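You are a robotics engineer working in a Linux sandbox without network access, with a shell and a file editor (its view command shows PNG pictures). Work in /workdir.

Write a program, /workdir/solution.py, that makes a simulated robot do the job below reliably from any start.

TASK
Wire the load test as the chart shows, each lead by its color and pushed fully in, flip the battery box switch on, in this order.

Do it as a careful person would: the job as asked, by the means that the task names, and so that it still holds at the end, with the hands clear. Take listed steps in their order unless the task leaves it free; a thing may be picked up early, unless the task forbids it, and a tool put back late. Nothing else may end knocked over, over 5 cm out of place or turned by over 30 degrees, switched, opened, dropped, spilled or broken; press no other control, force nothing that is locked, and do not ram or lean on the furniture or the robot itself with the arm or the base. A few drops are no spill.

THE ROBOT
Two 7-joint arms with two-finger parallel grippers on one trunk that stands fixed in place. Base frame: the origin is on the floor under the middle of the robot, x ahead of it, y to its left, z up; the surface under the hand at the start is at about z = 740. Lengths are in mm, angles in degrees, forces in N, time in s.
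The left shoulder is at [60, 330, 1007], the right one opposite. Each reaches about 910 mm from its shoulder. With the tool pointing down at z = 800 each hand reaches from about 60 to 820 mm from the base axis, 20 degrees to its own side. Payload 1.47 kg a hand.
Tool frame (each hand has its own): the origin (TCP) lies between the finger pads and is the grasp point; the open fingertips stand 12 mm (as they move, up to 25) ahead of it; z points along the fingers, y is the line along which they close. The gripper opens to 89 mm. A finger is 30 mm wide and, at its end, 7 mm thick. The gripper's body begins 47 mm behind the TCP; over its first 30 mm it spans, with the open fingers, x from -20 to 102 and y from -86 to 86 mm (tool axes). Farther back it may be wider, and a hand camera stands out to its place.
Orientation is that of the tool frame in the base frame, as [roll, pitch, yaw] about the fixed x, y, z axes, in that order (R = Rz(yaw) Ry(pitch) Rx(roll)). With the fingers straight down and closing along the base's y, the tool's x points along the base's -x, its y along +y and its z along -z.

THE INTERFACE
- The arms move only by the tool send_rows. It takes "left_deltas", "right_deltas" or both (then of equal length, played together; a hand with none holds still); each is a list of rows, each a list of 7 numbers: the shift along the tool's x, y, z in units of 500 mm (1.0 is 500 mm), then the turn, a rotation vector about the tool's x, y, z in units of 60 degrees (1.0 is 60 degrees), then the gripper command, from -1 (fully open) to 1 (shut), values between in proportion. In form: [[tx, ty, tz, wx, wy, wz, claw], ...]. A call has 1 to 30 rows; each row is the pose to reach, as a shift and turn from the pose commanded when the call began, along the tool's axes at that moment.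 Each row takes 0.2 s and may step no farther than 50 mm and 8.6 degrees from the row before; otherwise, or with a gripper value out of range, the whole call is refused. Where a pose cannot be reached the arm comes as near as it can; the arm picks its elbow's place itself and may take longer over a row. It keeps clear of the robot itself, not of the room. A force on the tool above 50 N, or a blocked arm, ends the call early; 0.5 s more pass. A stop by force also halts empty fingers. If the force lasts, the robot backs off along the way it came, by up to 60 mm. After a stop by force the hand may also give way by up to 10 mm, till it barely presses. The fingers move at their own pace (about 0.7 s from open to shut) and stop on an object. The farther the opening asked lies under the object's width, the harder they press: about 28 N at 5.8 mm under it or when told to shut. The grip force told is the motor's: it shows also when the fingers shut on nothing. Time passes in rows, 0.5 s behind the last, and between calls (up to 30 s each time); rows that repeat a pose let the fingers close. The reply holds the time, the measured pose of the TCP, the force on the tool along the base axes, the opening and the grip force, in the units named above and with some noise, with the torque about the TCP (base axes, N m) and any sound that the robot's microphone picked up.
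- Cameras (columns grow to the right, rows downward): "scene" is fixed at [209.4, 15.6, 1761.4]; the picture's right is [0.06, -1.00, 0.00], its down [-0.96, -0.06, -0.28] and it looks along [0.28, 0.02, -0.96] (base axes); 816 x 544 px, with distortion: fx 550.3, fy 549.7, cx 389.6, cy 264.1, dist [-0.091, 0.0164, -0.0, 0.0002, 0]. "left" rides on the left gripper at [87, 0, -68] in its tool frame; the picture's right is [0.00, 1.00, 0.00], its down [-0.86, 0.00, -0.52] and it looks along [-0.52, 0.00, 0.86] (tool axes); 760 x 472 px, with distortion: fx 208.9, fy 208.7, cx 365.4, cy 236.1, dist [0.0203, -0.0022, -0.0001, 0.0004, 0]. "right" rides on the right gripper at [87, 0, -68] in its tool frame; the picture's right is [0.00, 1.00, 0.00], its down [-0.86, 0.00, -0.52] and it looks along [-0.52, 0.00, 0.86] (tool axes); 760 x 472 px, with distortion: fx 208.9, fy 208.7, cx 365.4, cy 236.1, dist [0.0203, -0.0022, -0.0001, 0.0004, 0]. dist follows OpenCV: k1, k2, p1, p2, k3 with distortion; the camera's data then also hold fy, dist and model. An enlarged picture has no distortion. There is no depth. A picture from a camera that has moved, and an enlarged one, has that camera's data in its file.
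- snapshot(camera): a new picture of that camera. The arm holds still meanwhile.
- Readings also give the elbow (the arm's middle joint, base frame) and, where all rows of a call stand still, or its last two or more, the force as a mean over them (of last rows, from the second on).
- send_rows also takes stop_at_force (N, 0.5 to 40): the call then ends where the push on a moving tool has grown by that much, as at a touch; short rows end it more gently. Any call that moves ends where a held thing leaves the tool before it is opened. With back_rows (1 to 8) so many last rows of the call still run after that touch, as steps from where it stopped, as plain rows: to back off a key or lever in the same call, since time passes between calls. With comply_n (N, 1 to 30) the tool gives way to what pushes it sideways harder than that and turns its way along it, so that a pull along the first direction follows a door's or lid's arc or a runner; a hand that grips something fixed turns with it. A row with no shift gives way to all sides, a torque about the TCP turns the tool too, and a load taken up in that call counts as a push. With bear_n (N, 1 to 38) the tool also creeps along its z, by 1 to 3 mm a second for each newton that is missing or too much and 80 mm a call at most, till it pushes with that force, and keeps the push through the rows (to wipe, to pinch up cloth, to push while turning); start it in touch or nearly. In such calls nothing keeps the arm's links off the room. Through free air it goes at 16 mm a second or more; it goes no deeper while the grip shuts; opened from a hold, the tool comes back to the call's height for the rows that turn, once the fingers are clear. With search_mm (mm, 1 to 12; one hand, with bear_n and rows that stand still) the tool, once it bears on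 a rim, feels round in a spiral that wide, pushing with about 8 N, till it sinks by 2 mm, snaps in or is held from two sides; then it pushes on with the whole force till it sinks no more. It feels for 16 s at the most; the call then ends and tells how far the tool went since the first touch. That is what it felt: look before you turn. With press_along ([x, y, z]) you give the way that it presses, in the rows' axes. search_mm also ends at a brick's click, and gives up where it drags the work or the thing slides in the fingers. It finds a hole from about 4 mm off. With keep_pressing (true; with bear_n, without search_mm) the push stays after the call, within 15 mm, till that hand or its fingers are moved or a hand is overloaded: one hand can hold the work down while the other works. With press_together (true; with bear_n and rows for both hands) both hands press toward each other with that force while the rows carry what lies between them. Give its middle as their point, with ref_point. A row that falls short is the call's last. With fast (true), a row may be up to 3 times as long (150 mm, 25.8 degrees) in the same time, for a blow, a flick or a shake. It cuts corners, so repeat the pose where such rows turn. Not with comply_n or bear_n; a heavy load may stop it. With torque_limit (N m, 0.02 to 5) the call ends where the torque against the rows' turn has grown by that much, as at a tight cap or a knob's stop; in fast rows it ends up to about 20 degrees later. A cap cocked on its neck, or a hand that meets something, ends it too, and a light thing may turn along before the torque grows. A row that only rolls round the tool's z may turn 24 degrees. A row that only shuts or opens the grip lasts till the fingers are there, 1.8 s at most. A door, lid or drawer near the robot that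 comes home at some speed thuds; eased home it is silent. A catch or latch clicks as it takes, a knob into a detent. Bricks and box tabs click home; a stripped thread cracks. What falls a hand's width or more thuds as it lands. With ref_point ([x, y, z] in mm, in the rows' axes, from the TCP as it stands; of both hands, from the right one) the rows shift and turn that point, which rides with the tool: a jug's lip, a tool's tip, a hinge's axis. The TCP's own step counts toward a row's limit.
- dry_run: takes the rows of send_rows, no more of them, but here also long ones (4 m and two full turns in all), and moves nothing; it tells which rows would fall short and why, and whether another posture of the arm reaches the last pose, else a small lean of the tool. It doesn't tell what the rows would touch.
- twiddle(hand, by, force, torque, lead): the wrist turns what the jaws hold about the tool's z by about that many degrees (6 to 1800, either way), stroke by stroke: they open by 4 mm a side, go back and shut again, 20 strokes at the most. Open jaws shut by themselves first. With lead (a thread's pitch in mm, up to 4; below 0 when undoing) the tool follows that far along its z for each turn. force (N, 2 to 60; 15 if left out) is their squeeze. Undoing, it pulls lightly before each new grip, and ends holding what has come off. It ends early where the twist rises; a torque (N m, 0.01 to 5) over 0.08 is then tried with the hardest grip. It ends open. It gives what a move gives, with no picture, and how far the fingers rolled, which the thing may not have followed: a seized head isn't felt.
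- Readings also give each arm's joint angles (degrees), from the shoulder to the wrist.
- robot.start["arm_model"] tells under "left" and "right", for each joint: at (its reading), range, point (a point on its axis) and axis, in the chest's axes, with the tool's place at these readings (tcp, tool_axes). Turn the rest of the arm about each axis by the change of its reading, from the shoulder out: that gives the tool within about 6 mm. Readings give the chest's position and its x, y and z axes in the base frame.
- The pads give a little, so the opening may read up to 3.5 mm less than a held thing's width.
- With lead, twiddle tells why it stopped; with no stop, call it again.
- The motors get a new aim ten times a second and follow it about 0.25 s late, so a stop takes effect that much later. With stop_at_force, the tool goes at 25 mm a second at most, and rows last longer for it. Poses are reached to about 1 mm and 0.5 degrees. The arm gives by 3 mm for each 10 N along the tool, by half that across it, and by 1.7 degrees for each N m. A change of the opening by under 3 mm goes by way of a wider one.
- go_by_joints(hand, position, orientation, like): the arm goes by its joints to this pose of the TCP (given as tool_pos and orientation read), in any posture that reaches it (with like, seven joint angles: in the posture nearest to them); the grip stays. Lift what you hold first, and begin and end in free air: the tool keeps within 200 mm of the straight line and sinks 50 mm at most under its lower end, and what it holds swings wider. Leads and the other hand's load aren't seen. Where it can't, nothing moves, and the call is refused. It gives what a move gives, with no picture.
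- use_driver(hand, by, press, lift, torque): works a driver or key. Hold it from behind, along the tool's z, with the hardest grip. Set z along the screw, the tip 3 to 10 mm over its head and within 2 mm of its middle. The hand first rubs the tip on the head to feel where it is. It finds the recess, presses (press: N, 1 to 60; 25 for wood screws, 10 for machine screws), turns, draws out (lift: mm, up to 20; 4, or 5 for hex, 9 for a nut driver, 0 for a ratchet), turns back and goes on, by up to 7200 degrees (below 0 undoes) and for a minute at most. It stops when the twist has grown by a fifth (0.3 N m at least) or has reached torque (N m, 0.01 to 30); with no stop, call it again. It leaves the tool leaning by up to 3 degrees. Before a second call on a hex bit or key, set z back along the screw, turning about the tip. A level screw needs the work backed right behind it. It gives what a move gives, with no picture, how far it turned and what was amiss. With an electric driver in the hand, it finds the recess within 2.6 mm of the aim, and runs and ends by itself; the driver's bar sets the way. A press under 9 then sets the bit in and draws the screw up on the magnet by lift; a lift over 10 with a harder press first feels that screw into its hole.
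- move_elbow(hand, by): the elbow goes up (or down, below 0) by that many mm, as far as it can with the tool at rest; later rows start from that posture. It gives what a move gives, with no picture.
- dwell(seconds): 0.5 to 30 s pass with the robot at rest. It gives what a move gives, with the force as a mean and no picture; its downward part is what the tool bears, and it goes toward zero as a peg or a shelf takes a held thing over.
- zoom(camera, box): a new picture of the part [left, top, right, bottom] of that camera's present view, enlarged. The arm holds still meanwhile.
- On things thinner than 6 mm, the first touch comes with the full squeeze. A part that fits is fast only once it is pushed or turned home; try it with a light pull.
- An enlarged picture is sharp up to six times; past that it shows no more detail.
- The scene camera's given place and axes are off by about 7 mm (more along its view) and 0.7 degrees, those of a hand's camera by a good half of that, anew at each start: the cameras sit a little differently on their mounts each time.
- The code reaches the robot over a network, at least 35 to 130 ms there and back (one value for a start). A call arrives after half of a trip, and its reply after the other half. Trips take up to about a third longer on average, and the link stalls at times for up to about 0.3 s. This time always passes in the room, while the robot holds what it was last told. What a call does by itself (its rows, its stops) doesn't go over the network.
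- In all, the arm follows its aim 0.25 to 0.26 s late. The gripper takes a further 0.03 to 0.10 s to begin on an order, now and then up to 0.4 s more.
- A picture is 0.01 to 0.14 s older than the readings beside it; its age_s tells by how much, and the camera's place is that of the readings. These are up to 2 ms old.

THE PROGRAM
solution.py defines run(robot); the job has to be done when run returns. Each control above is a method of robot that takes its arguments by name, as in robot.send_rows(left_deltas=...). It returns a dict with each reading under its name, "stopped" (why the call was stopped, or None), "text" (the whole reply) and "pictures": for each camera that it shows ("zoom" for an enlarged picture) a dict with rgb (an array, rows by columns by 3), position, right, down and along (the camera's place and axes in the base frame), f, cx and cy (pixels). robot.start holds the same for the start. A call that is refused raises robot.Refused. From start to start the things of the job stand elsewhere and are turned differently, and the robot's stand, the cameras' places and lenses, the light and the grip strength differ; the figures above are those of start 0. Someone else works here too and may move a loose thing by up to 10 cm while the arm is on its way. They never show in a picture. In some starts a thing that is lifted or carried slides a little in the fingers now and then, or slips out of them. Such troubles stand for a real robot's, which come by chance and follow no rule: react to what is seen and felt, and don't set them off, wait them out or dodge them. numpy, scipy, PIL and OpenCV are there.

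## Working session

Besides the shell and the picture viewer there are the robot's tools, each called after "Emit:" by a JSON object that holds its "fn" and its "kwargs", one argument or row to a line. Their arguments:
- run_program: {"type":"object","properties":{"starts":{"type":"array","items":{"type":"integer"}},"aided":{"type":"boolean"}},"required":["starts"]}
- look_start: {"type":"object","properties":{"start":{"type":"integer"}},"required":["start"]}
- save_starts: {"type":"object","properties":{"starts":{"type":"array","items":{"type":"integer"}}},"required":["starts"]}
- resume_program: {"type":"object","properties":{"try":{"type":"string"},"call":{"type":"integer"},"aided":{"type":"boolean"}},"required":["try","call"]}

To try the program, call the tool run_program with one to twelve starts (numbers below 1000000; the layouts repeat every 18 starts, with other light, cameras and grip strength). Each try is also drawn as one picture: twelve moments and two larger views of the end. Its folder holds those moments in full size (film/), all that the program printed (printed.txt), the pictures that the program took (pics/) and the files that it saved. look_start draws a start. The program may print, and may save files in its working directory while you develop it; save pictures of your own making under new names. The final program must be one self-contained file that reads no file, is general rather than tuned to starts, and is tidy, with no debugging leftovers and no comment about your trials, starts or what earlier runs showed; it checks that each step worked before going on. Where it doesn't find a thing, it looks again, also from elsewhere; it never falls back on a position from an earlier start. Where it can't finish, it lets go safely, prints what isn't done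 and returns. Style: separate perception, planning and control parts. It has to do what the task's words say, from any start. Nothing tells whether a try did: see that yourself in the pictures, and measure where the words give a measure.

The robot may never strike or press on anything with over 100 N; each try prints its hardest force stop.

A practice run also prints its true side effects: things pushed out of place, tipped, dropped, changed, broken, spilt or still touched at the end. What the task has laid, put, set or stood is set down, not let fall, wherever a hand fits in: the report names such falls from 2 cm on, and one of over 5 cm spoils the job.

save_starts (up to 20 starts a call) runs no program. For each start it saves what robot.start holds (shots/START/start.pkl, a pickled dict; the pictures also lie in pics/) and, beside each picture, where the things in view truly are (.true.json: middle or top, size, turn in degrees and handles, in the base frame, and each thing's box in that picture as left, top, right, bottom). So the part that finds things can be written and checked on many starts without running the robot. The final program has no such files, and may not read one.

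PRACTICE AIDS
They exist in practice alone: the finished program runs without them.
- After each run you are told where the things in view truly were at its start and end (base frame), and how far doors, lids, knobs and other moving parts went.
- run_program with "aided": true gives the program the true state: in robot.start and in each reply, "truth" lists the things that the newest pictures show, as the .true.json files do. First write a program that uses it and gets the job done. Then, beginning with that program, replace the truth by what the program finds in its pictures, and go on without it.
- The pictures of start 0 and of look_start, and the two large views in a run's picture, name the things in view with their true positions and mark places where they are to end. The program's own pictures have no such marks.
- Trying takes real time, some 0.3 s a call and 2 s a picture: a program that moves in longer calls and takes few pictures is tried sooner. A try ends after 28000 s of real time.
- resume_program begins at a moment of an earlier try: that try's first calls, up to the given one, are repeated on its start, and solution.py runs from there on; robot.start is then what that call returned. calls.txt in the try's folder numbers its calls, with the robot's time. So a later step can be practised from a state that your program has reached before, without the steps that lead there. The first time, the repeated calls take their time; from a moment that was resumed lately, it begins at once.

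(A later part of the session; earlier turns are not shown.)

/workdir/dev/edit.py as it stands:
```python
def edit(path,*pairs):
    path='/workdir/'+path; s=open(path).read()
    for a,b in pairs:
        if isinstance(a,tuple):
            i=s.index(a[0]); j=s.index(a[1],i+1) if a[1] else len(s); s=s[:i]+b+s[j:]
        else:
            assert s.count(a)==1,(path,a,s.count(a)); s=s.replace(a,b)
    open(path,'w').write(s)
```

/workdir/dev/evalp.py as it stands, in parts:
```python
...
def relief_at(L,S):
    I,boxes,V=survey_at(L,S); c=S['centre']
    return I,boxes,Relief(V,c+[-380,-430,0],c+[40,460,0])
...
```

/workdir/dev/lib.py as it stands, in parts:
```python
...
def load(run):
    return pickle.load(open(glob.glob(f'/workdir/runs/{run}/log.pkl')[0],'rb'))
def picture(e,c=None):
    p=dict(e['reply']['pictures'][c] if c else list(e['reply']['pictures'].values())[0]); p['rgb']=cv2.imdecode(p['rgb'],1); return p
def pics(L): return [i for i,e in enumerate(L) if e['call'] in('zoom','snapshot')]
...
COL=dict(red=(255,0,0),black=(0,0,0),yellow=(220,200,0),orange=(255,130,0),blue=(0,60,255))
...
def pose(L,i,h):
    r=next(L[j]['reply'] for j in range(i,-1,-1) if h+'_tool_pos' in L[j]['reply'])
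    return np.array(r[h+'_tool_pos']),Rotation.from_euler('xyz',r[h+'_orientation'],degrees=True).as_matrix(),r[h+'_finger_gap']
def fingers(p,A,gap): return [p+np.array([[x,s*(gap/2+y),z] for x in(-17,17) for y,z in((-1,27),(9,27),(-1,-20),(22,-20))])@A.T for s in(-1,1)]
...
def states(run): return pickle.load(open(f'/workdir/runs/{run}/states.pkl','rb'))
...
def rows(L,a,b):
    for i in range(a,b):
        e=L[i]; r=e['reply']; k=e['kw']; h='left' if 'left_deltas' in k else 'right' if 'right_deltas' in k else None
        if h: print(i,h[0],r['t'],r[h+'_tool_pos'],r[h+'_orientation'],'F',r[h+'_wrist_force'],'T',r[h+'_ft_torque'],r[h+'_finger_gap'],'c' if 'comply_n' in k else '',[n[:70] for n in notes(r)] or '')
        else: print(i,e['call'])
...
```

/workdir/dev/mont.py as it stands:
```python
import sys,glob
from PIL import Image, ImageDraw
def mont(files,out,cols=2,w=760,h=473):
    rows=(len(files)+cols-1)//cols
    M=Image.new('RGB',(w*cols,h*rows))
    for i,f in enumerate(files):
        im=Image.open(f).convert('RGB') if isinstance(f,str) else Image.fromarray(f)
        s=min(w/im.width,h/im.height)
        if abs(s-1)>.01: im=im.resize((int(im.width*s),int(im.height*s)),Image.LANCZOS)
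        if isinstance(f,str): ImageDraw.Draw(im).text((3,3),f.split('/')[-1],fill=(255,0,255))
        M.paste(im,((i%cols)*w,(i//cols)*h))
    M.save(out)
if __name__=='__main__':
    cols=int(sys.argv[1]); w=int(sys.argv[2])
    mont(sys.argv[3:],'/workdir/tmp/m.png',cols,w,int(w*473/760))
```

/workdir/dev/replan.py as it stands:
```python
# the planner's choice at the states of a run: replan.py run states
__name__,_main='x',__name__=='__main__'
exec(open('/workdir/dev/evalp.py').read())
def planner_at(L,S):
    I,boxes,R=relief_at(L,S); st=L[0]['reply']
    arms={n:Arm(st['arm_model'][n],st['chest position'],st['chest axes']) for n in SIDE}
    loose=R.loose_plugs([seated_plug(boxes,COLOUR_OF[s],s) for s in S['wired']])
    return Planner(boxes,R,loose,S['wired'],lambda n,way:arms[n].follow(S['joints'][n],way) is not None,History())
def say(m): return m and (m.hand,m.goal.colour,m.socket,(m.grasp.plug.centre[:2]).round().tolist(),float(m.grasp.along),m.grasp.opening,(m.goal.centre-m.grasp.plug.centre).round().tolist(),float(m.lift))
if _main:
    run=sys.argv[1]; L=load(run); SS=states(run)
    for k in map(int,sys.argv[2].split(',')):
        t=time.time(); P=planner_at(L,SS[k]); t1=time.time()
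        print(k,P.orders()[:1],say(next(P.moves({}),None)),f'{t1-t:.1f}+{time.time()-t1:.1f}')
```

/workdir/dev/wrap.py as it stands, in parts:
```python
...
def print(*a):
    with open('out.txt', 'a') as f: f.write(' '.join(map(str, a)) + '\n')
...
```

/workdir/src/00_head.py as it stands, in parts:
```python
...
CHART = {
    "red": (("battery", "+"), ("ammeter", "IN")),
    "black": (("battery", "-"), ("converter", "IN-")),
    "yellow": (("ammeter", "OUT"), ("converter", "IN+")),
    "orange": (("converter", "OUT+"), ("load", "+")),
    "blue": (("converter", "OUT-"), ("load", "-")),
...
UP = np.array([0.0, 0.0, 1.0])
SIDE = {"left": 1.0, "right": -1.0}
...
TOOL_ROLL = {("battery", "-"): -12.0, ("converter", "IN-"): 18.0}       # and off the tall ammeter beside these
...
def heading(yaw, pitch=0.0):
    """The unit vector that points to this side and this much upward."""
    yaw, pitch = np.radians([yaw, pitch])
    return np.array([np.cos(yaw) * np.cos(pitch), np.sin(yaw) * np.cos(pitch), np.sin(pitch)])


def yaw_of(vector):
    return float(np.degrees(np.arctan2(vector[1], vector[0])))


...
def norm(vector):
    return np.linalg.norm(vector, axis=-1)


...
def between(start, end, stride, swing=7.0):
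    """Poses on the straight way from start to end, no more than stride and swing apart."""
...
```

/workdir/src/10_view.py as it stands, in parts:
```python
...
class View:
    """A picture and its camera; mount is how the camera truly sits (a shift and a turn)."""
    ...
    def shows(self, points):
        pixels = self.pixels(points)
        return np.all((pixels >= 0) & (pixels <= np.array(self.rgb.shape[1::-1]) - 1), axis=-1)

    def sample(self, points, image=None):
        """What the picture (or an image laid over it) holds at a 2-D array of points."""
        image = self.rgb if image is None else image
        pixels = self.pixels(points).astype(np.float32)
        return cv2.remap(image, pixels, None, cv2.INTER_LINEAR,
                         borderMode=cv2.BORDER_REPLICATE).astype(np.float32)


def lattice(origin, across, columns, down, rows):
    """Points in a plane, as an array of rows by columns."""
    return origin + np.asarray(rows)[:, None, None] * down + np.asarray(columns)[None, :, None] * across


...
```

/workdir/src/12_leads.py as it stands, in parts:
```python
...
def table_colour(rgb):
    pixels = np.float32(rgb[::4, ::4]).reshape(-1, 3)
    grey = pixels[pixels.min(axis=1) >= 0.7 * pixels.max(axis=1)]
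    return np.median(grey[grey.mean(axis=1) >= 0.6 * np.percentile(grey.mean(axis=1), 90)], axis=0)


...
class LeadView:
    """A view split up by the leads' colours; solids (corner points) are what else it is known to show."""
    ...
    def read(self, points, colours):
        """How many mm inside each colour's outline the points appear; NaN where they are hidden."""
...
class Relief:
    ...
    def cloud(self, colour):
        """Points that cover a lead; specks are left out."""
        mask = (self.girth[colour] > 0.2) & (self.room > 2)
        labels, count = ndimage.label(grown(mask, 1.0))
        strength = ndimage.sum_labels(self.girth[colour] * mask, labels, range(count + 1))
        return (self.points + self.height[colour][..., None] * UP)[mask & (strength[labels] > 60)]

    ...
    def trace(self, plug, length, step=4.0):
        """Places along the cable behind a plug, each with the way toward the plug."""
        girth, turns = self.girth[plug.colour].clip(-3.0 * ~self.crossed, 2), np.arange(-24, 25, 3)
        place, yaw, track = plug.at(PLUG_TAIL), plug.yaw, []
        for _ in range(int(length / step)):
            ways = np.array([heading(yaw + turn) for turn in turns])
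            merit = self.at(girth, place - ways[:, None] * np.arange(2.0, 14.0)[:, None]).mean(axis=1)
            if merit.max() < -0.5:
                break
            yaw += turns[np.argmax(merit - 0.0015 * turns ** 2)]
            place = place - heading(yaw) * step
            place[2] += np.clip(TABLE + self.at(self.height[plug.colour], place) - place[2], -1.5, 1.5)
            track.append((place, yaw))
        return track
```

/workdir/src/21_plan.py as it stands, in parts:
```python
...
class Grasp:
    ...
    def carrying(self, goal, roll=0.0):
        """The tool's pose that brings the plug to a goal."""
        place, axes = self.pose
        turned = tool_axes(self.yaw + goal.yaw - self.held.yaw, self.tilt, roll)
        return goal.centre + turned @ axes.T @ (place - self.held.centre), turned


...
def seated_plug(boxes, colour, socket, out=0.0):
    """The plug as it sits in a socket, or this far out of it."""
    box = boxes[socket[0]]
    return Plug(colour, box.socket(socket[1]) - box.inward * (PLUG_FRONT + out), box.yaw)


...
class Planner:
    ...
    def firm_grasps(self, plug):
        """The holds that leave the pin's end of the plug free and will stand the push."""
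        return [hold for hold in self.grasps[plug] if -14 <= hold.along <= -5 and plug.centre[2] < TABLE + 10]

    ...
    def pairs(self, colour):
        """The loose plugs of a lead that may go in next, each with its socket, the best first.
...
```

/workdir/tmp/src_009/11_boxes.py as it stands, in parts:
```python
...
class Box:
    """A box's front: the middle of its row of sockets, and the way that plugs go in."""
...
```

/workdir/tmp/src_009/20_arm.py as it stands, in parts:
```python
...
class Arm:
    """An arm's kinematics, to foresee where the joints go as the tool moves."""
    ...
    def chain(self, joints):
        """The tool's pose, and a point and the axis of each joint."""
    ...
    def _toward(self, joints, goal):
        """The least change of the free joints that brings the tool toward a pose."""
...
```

View /workdir/tmp/m.png

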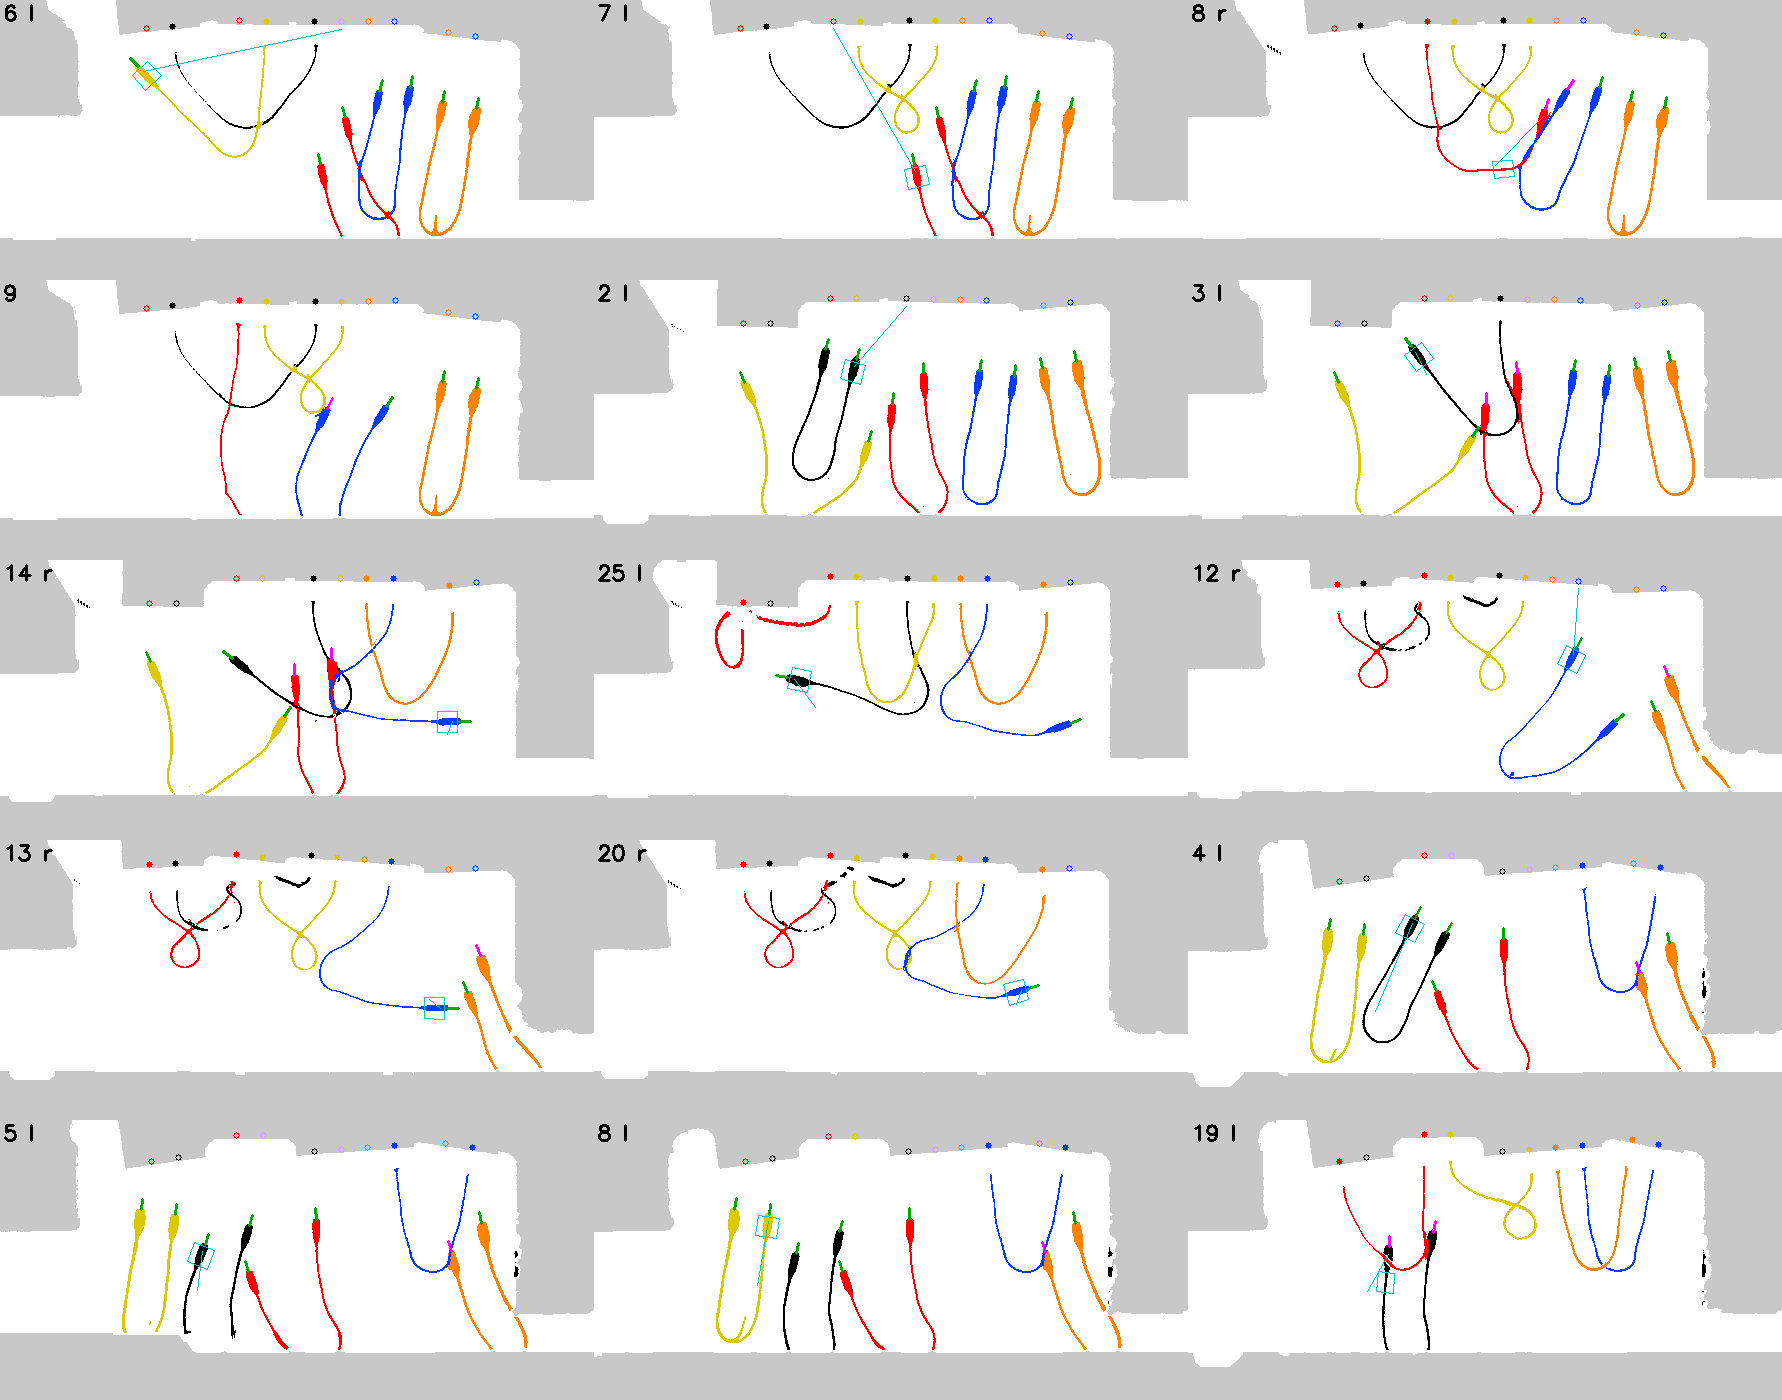

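```bash
cd /workdir && cat > tmp/a.py <<'E'
__name__='y'
exec(open('/workdir/dev/replan.py').read())
for run,k,c in (('014_start78',3,'black'),('014_start78',14,'blue'),('014_start73',13,'blue'),('014_start79',4,'black'),('014_start87',7,'orange')):
    L=load(run); S=states(run)[k]; P=planner_at(L,S); st=L[0]['reply']
    arms={n:Arm(st['arm_model'][n],st['chest position'],st['chest axes']) for n in SIDE}
    p,s=P.pairs(c)[0]; print(run,k,S['joints'],p.centre,round(p.yaw),s,len(P.firm_grasps(p)))
    g=P.firm_grasps(p)[0]; goal=seated_plug(P.boxes,c,s); print(goal.centre,goal.yaw)
    taking, leaving = g.pose, g.carrying(goal,TOOL_ROLL.get(s,0))
    way = [(taking[0] + UP * 120, taking[1]), taking, (leaving[0] + 12 * goal.axis, leaving[1])]
    for n in SIDE:
        j=S['joints'][n]; A=arms[n]
        for w in way:
            for pose_ in between(A.chain(j)[0], w, 40.0, 10.0) + [w] * 3: j,miss=A._toward(j,pose_)
            print('  ',n,j.round(),round(miss,1))
E
python tmp/a.py
```

```text
014_start78 3 {'left': array([-128.9,   43.2,  131. ,  130.8,  -31.3,   81.8, -164.4]), 'right': array([-130.7,   39.9,  134.7,  131.2,  -27.3,   80.5, -164.1])} [479.49 130.28 745.5 ] 36 ('battery', '-') 10
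[512.08 208.15 782.  ] -1.2968299897517468
   left [-111.   -2.  140.  130.   -8.   45. -109.] 0.0
   left [-117.  -21.  147.  134.    9.   26. -119.] 0.0
   left [-158.  -10.  173.  137.   12.   23. -173.] 33.9
   right [-117.  -27.  163.   98.    8.   49. -173.] 0.0
   right [-122.  -38.  169.  102.    8.   34. -173.] 0.0
   right [-121.  -77.  158.   23.    8.   86. -128.] 3.3
014_start78 14 {'left': array([-130.5,   42.1,  132.7,  130.8,  -30.2,   81.9, -164.8]), 'right': array([-129.4,   40.8,  133.9,  131.4,  -28.5,   80.5, -162.9])} [ 345.96 -206.75  745.5 ] -90 ('load', '-') 10
[ 543.78 -243.23  782.  ] 5.357800592755352
   left [   3.   65.   85.   96.  -66.   75. -173.] 0.1
   left [   5.   73.   75.   99.  -76.   65. -170.] 0.0
   left [  47.   84.   60.   13.  -66.   85. -116.] 9.7
   right [-139.   21.  169.  151.  -14.   55.  -52.] 0.0
   right [-139.    1.  167.  157.  -16.   28.  -49.] 0.0
   right [-162.  -15.  173.  131.   -1.   26. -173.] 8.2
014_start73 13 {'left': array([ -90.2,   37.1,  111.5,  115.1,  -34.8,   81.8, -148.7]), 'right': array([-102.6,   41.7,  104.6,  109. ,  -40.1,   84.7, -168.8])} [ 430.59 -289.92  745.5 ] -91 ('load', '-') 10
[ 629.53 -343.14  782.  ] 2.144570138049186
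   left [  12.   90.  109.   65.  -97.   98. -173.] 241.7
   left [   4.   87.   99.   75.  -99.   78. -173.] 282.5
   left [  73.   46.  169.   -1. -172.   41. -130.] 175.3
   right [-116.   17.  129.  141.  -26.   54.  -59.] 0.0
   right [-113.  -13.  126.  148.    5.   27.  -80.] 0.0
   right [-173.  -26.  173.  114.   -5.   31. -173.] 35.0
014_start79 4 {'left': array([-133.6,   58.1,  133.1,  134.9,  -38.4,   92.1, -164.9]), 'right': array([-125.3,   53.7,  141.3,  139.8,  -30.3,   87.2, -149.2])} [408.75 185.15 745.5 ] -27 ('battery', '-') 8
[466.22 253.08 782.  ] 8.152320460977243
   left [ -99.   35.  121.  150.  -40.   48. -155.] 0.0
   left [ -53.   11.   68.  155.  -35.   15. -160.] 0.2
   left [ -75.   16.   78.  150.  -17.   18. -155.] 0.0
   right [-102.  -35.  156.   85.    7.   62.  -98.] 0.0
   right [-104.  -45.  158.   90.   10.   47.  -99.] 0.0
   right [-118.  -79.  165.   18.    1.   87. -130.] 6.0
014_start87 7 {'left': array([-123.3,   40.4,  138. ,  133.6,  -26. ,   79.3, -153.1]), 'right': array([-135.3,   40.1,  127. ,  127. ,  -31.4,   81.4, -175.4])} [ 309.87 -321.92  745.5 ] -95 ('load', '+') 10
[ 548.92 -296.7   782.  ] 0.2896178608444826
   left [  27.   92.  112.   69. -102.  101. -173.] 72.5
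   left [  25.   82.   78.   73.  -81.   73. -173.] 22.2
   left [  34.   79.   67.   38.  -75.   83. -110.] 198.1
   right [-157.   39.  167.  163.  -18.   59.  -62.] 0.0
   right [-160.   13.  165.  170.  -26.   26.  -55.] 0.0
   right [-168.  -15.  173.  131.   -1.   26. -173.] 9.9
```

```bash
cd /workdir && cat > tmp/a.py <<'E'
exec(open('/workdir/dev/lib.py').read())
for run,k,h in (('014_start78',3,'left'),('014_start78',14,'right'),('014_start73',13,'right'),('014_start73',23,'right'),('014_start78',32,'right'),('014_start87',9,'right')):
    L=load(run); SS=states(run); S=SS[k]; st=L[0]['reply']
    A=Arm(st['arm_model'][h],st['chest position'],st['chest axes']); j=S['joints'][h]; print(run,k); last=j
    for i in range(S['call'],S['call']+26):
        if h+'_deltas' not in L[i]['kw']: continue
        p,a,_=pose(L,i,h); w=(p,a)
        for pose_ in between(A.chain(j)[0], w, 40.0, 10.0) + [w] * 3: j,miss=A._toward(j,pose_)
        J=np.array(L[i]['reply'][h+'_joint angles'])
        if np.abs(J-last).max()>15: print('  ',p.round(),round(yaw_of(-a[:,0])),J.round(),np.round(L[i]['reply'][h+'_elbow']),j.round(),round(miss,1)); last=J
        if p[2]>1000: break
E
python tmp/a.py; cat runs/01[04]*/out.txt | grep -i "short\|reach" | cut -c1-200 | sort | uniq -c | head
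```

```text
014_start78 3
   [473. 125. 836.] 36 [-113.  -10.  141.  132.   -2.   36. -114.] [ 126.  261. 1289.] [-108.  -11.  136.  133.    0.   36. -115.] 0.0
   [ 400.  411. 1021.] 0 [-123.   48.  129.  130.  -36.   86. -159.] [  -9.  518. 1227.] [-122.   49.  129.  130.  -36.   87. -159.] 0.0
014_start78 14
   [ 348. -196.  838.] -89 [-118.   16.  146.  154.  -23.   46.  -44.] [  67. -380. 1299.] [-137.   14.  165.  154.  -16.   44.  -50.] 0.0
   [ 346. -196.  776.] -90 [-114.    3.  141.  157.  -18.   31.  -47.] [  98. -320. 1301.] [-137.    3.  164.  157.  -15.   30.  -49.] 0.0
   [ 317. -193.  785.] -30 [-113.   16.  138.  166.  -41.   27.  -88.] [  76. -386. 1300.] [-134.   13.  161.  167.  -29.   24.  -96.] 0.0
   [ 398. -388. 1021.] 0 [-115.   54.  128.  130.  -39.   90. -151.] [   7. -542. 1208.] [-134.   39.  137.  132.  -26.   80. -165.] 0.0
014_start73 13
   [ 433. -278.  837.] -91 [-112.    7.  123.  145.  -21.   43.  -62.] [  98. -352. 1301.] [-107.    8.  118.  145.  -22.   43.  -61.] 0.0
   [ 432. -279.  776.] -91 [-112.  -10.  124.  147.    1.   29.  -77.] [ 130. -272. 1292.] [-107.  -12.  120.  147.    4.   29.  -80.] 0.0
   [ 434. -268.  785.] -30 [-111.   -3.  122.  153.   -8.   20. -132.] [ 118. -305. 1300.] [-114.   -3.  125.  153.   -8.   20. -131.] 0.0
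   [ 428. -264.  824.] -30 [-115.   10.  124.  152.  -27.   31. -117.] [  90. -365. 1302.] [-106.   13.  115.  151.  -33.   33. -113.] 0.0
   [ 495. -491. 1020.] 0 [-103.   39.  104.  108.  -38.   84. -171.] [  73. -510. 1245.] [-104.   35.  103.  109.  -35.   82. -173.] 0.0
014_start73 23
   [ 461. -306.  836.] -28 [ -96.   18.  100.  145.  -38.   37. -118.] [ 102. -417. 1290.] [ -95.   20.   98.  145.  -41.   38. -116.] 0.0
   [ 460. -305.  776.] -28 [ -64.   18.   64.  146.  -48.   27. -110.] [ 148. -412. 1280.] [ -63.   17.   63.  146.  -47.   26. -111.] 0.0
   [ 557. -347.  808.] 2 [ -66.   34.   65.  126.  -50.   40. -150.] [ 179. -477. 1237.] [ -65.   34.   64.  126.  -49.   40. -150.] 0.0
   [ 619. -344.  804.] 2 [ -53.   43.   58.  111.  -51.   46. -151.] [ 227. -478. 1201.] [ -53.   43.   58.  111.  -51.   46. -151.] 0.0
   [ 495. -486. 1021.] 0 [-103.   41.  105.  109.  -40.   85. -169.] [  66. -515. 1237.] [-106.   35.  104.  110.  -34.   81. -173.] 0.0
014_start78 32
   [ 334. -223.  836.] -46 [-105.   35.  127.  161.  -49.   50.  -73.] [  61. -484. 1262.] [-102.   38.  124.  161.  -52.   53.  -71.] 0.0
   [ 336. -223.  777.] -45 [-97.  18. 114. 163. -51.  31. -72.] [ 102. -407. 1290.] [-92.  22. 109. 162. -56.  34. -69.] 0.0
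   [ 472. -250.  809.] 6 [ -74.   32.   82.  141.  -56.   39. -134.] [ 154. -470. 1252.] [ -74.   34.   83.  141.  -58.   41. -133.] 0.0
   [ 532. -244.  804.] 6 [ -59.   38.   70.  129.  -57.   44. -136.] [ 204. -472. 1226.] [ -59.   39.   71.  129.  -58.   45. -135.] 0.0
   [ 402. -389. 1020.] 0 [-116.   52.  128.  130.  -38.   89. -153.] [   4. -539. 1215.] [-117.   51.  129.  130.  -37.   88. -154.] 0.0
014_start87 9
   [ 320. -326.  838.] -64 [-139.   40.  134.  166.  -37.   50.  -89.] [ -37. -465. 1256.] [-138.   41.  132.  166.  -39.   51.  -87.] 0.0
   [ 324. -325.  768.] -64 [-131.   19.  122.  169.  -38.   27.  -89.] [  48. -412. 1290.] [-129.   20.  119.  168.  -41.   28.  -87.] 0.0
   [ 474. -297.  810.] 0 [ -77.   13.   79.  146.  -32.   25. -152.] [ 128. -394. 1294.] [ -77.   13.   79.  146.  -31.   25. -153.] 0.0
   [ 505. -297.  802.] 0 [ -62.   20.   63.  139.  -39.   28. -147.] [ 159. -415. 1273.] [ -58.   17.   59.  140.  -34.   26. -151.] 0.0
   [ 399. -482. 1022.] 0 [-124.   52.  124.  126.  -41.   89. -167.] [ -23. -528. 1211.] [-133.   44.  126.  127.  -34.   83. -173.] 0.0
```

```bash
cd /workdir && cat > tmp/a.py <<'E'
exec(open('/workdir/dev/lib.py').read())
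ims=[]
def crop(L,S,i,c,r=130):
    v=View(picture(L[i]),S['mounts'][L[i]['kw']['camera']])
    return np.uint8(v.sample(lattice(np.array([c[0],c[1],750.]),-heading(90),np.arange(-r*1.25,r*1.25,r/190),-heading(0),np.arange(-r,r,r/190))))
run='014_start74'; L=load(run); SS=states(run); S=SS[8]; rows(L,S['call']+4,S['call']+13)
P=pics(L); I=[i for i in P if i<S['call']][-6:]
ims+=[crop(L,S,I[4],(500,0),90)]
I=[i for i in P if i<SS[19]['call']][-6:]; ims+=[crop(L,S,I[1],(380,100),130)]
print([l for l in open(f'/workdir/runs/{run}/out.txt') if l.startswith('inspect')][-4:-1])
run='014_start73'; L=load(run); SS=states(run); P=pics(L)
for k in (3,4,5): I=[i for i in P if i<SS[k]['call']][-(6 if k<5 else 10):]; ims+=[crop(L,SS[k],I[1],(600,10))]
run='014_start78'; L=load(run); SS=states(run); P=pics(L)
for k in (23,24,25): I=[i for i in P if i<SS[k]['call']][-6:]; ims+=[crop(L,SS[k],I[1],(440,150),160)]
mont(ims,'/workdir/tmp/m.png',4,475,380)
E
python tmp/a.py | sed "s/('[a-z]*', '[A-Z+-]*')://g"
```

```text
297 r 544.4 [441.0, 4.4, 769.2] [-179.8, 0.0, 94.4] F [-0.4, 0.7, 0.0] T [-0.02, 0.03, 0.01] 2.8  
298 r 549.2 [374.1, 69.0, 773.9] [-179.9, 0.0, 94.4] F [2.0, 1.4, -0.1] T [-0.01, -0.07, -0.02] 2.8  ['stopped in row 7 (right hand): the force on the tool changed by as muc']
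299 r 550.2 [374.4, 69.0, 767.1] [-179.9, 0.0, 94.3] F [2.5, 0.9, 0.3] T [0.0, -0.03, -0.08] 2.8  
300 r 551.1 [374.4, 68.9, 766.0] [-179.9, 0.0, 94.3] F [-0.2, -0.2, 0.1] T [0.03, 0.04, -0.01] 15.0  
301 r 552.7 [373.5, 67.9, 821.8] [-180.0, -0.1, 94.4] F [0.3, -0.1, -0.4] T [0.01, -0.02, 0.04] 15.0  
302 l 553.8 [504.1, 416.2, 1020.1] [179.7, 0.0, -179.9] F [0.0, 0.1, 0.3] T [-0.03, 0.0, 0.01] 17.4  
303 r 558.3 [502.8, -382.1, 1021.2] [179.7, 0.0, -179.9] F [-0.1, -0.6, 0.7] T [-0.01, 0.04, 0.01] 17.5  
304 l 559.9 [480.5, 316.9, 1009.4] [179.8, 5.9, -179.8] F [0.8, -0.5, 0.1] T [0.02, -0.01, -0.04] 17.4  
305 zoom
["inspect { -1.0,  1.8,  1.8,  -1.0,  -0.8,  -0.8,  -0.8,  -0.8,  -1.0}\n", "inspect { -1.2,  -1.4,  -1.2,  1.4,  1.4,  1.4,  1.0,  -1.2,  -1.2}\n", "inspect { -0.6,  -1.4,  -1.6,  -3.2,  -2.8,  -2.6,  -2.6,  -1.0,  -1.0}\n"]
```

View /workdir/tmp/m.png

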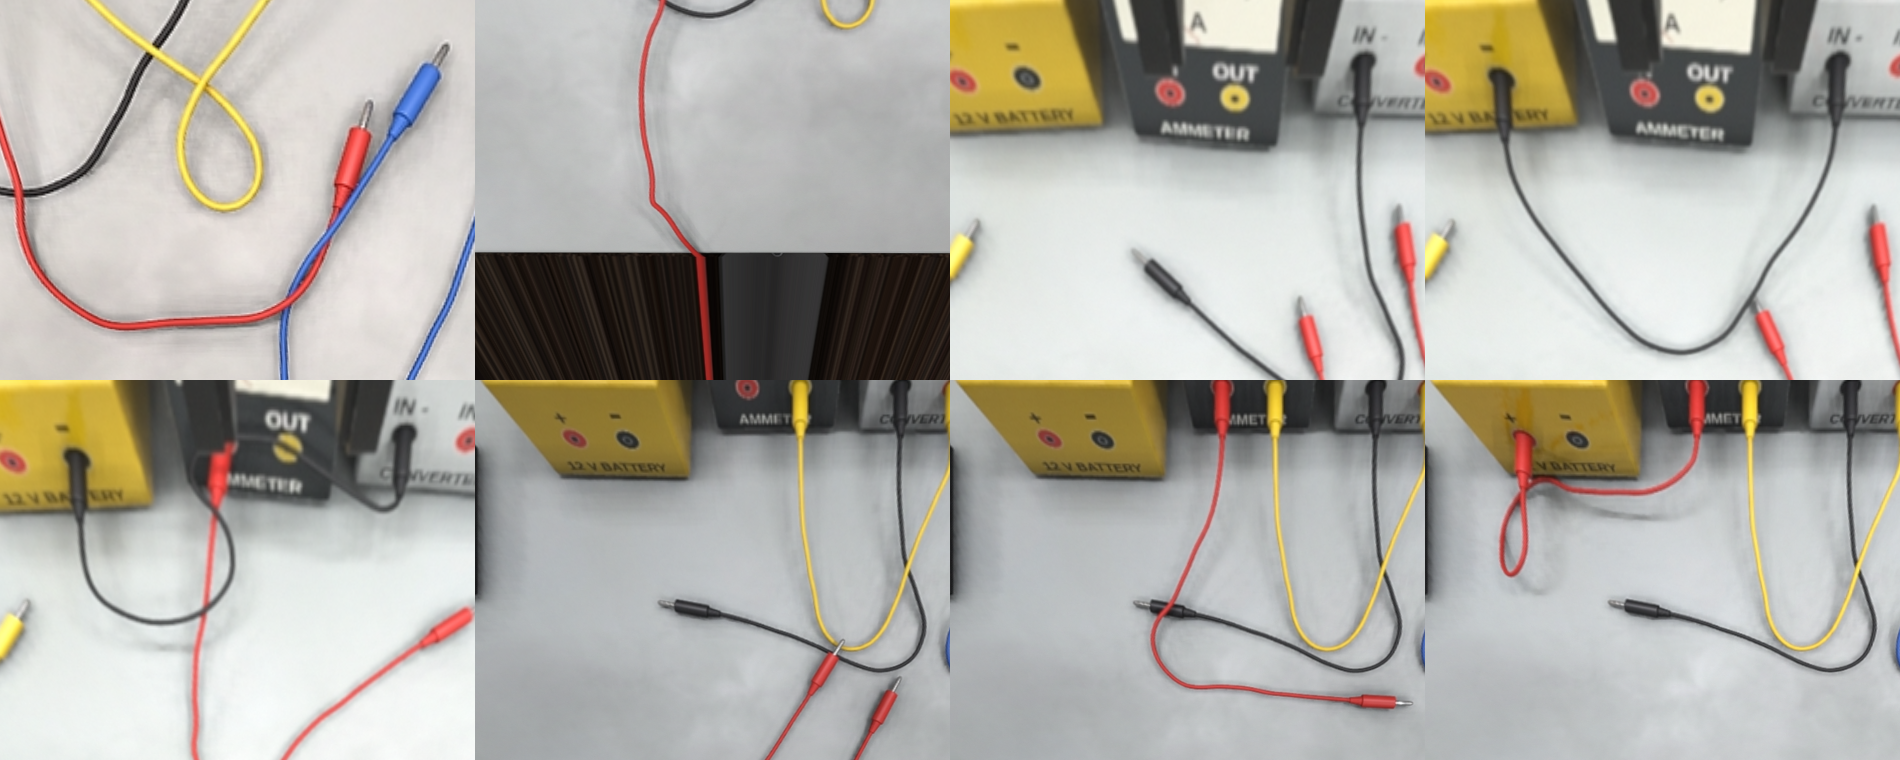

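```bash
cd /workdir && cat > tmp/a.py <<'E'
__name__='y'
exec(open('/workdir/dev/replan.py').read())
runs={}
for d in sorted(glob.glob('/workdir/runs/01[04]_*')): runs[int(d.split('start')[1])%18]=d.split('/')[-1]
ims=[]
for lay,run in sorted(runs.items()):
    L=load(run); S=states(run)[0]; I,boxes,R=relief_at(L,S)
    C={c:R.cloud(c) for c in CHART}
    pickle.dump((boxes,R),open(f'/workdir/tmp/rel{lay}.pkl','wb')) if False else None
    for a,b in permutations(CHART,2):
        if a<b:
            d=norm(C[a][:,None,:2]-C[b][None,:,:2]).min(1)
            if (d<3).any():
                c=C[a][d<3].mean(0); v=min([v.view for v in R.views],key=lambda v:norm(v.place[:2]+[60,0]-c[:2])); r=75
                im=np.uint8(v.sample(lattice(np.array([c[0],c[1],744.]),-heading(90),np.arange(-r*.6,r*.6,r/180),-heading(0),np.arange(-r,r,r/180)))).copy()
                cv2.putText(im,str(lay),(3,25),0,0.9,(0,120,0),2); ims.append(im)
print(len(ims)); mont(ims,'/workdir/tmp/m.png',8,216,360)
E
python tmp/a.py
```

```text
18
```

View /workdir/tmp/m.png

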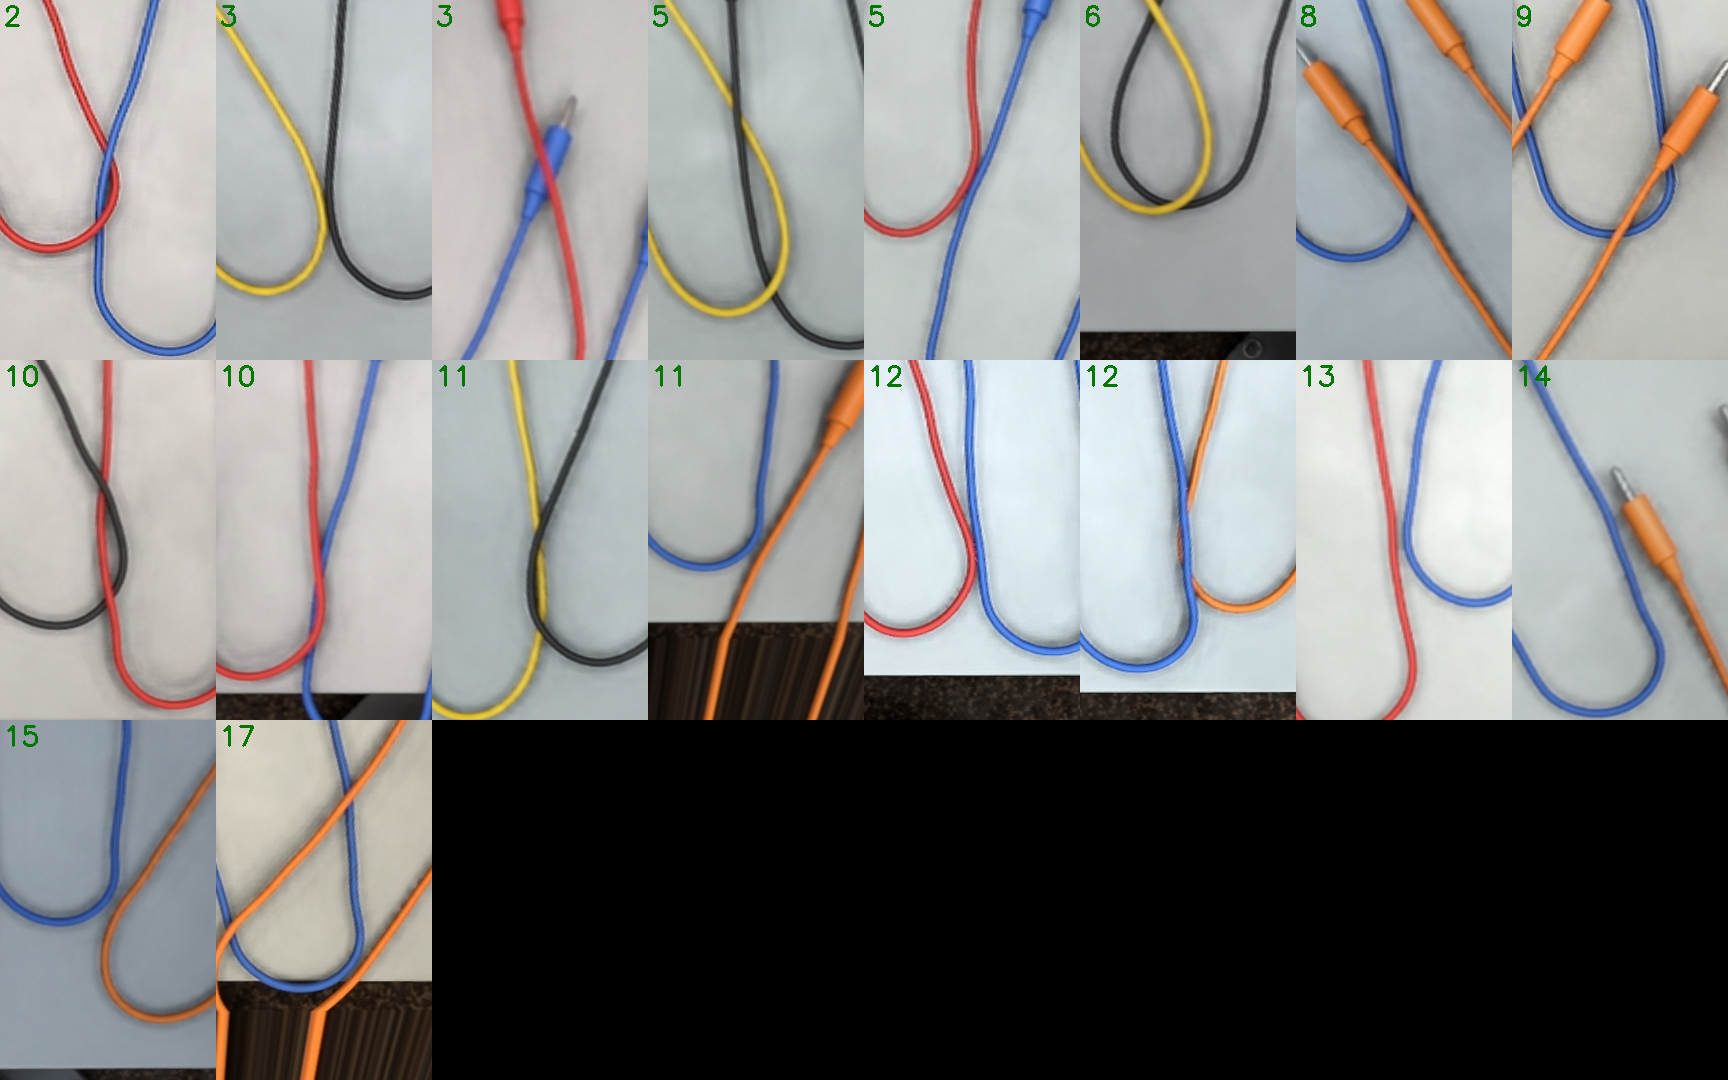

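```bash
cd /workdir && cat > tmp/e.py <<'E'
exec(open('/workdir/dev/edit.py').read())
edit('src/12_leads.py',('''            track.append((place, yaw))
        return track
''','''            track.append((place, yaw))
        return track

    def breaks(self, colour, track):
        """For each place on a track, the share of the views in which the cable is broken off near it."""
        strips = np.concatenate([lattice(place, heading(yaw + 90), np.arange(-4, 4.1, 0.8), heading(yaw), (1.5, 0.5, -0.5, -1.5))
                                 for place, yaw in track])
        broken = seen = np.zeros(len(track))
        for view in self.views:
            clear = np.all(view.view.shows(strips) & (view.view.sample(strips, view.open) > 0.5), axis=1)
            gaps = ndimage.binary_opening(clear & ~np.any(view.read(strips, [colour])[0] > 0, axis=1), np.ones(3))
            broken, seen = broken + ndimage.binary_dilation(gaps, np.ones(11))[2::4], seen + clear[2::4]
        return broken / seen.clip(2)
'''))
E
python tmp/e.py; cat > tmp/a.py <<'E'
__name__='y'
exec(open('/workdir/dev/replan.py').read())
runs={}
for d in sorted(glob.glob('/workdir/runs/01[04]_*')): runs[int(d.split('start')[1])%18]=d.split('/')[-1]
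for lay in (2,3,5,6,8,9,10,11,12,17):
    run=runs[lay]; L=load(run); P=planner_at(L,states(run)[0]); R=P.relief
    for p in P.loose:
        T=P.tracks[p]; X=np.array([t[0] for t in T])
        D={c:norm(X[:,None,:2]-P.clouds[c][None,:,:2]).min(1) for c in CHART if c!=p.colour}
        near=np.min(list(D.values()),0)<2.5
        if near.any():
            b=R.breaks(p.colour,T)
            print(lay,p.colour[:3],''.join((str(min(9,int(x*10))) if n else ('!' if x>.5 else '.')) for x,n in zip(b,near)),[c[:3] for c in D if D[c].min()<2.5])
E
python tmp/a.py; grep -B2 "no longer" runs/014_start79/out.txt | cut -c1-200
```

```text
2 red .............................8999640000........ ['blu']
2 red ..............................................0 ['blu']
2 blu ..................0.0.0.29999.................. ['red']
3 red .........0000000............................... ['blu']
3 bla ............................5779779999999999999 ['yel']
3 blu ...................!999.................... ['red']
5 red ...................................00.......... ['blu']
5 bla ...........22...............!99!............... ['yel']
5 yel ..................!99962000000......00......... ['bla']
5 blu ............000.0.............................. ['red']
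6 bla .......................................799!9999 ['yel']
6 bla .................!999!....................9999! ['yel']
6 yel ........................................0...... ['bla']
6 yel .........................................0..000 ['bla']
8 blu ...............................59999!.......... ['ora']
9 blu ............2.................99999!.....!!9999 ['ora']
9 blu .........................!99!.............999!. ['ora']
10 red ..............!899940...0.00.0................. ['bla']
10 bla ..............................................4 ['red']
10 bla ........................0.00.......6999999!!999 ['red']
10 blu ..................4.799975779999.. ['red']
11 yel ...................!999..002999!............... ['bla']
12 red ...........................00.0.00..0.......... ['blu']
12 ora .............................799997!!!9!9!99999 ['blu']
12 blu .......................0......0................ ['ora']
12 blu .......................0.0.00.0................ ['red']
17 ora ..........................0 ['blu']
17 blu ..............................!899... ['ora']
17 blu ..................!999................ ['ora']
== 8 call 267 t 445.7 [('red', 'orange', 'black', 'yellow')] ('left', 'yellow', None, -8.0, 18.0, array([-96.,  16.,   0.]), 18.0)
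   close None
wiring: the lead is no longer where it was seen
--
== 11 call 348 t 581.9 [('red', 'orange', 'black', 'yellow')] ('left', 'red', ('battery', '+'), -11.0, 14.5, array([164., 147.,  36.]), 42.0)
   close None
wiring: the lead is no longer where it was seen
```

```bash
cd /workdir && cat >> dev/lib.py <<'E'
def seg(v):
    im=np.full(v.view.rgb.shape,255,np.uint8); im[v.open<.5]=190
    for c in CHART: im[v.inside[c]>0]=COL[c]
    return im
def leadview(L,S,i):
    h=L[i]['kw']['camera']
    return LeadView(View(picture(L[i]),S['mounts'][h]),[Box(n,*b).bulk for n,b in S['boxes'].items()]+fingers(*pose(L,i,h)))
E
cat > tmp/a.py <<'E'
exec(open('/workdir/dev/lib.py').read())
ims=[]
run='014_start79'; L=load(run); SS=states(run); P=pics(L)
for k in (8,11):
    v=leadview(L,SS[k],[i for i in P if i>=SS[k]['call']][0]); ims+=[v.view.rgb,seg(v)]; print(table_colour(v.view.rgb))
v=leadview(L,SS[8],[i for i in P if i<SS[8]['call']][-6]); ims+=[v.view.rgb,seg(v)]
run='010_start57'; L=load(run); SS=states(run); P=pics(L)
for j in (-6,-5,-4):
    v=leadview(L,SS[0],[i for i in P if i<SS[0]['call']][j]); ims+=[v.view.rgb,seg(v)]; print(table_colour(v.view.rgb))
mont(ims,'/workdir/tmp/m.png',4,480,300)
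E
python tmp/a.py
```

```text
[136. 138. 128.]
[134. 136. 127.]
[149. 153. 154.]
[180. 185. 187.]
[167. 171. 172.]
```

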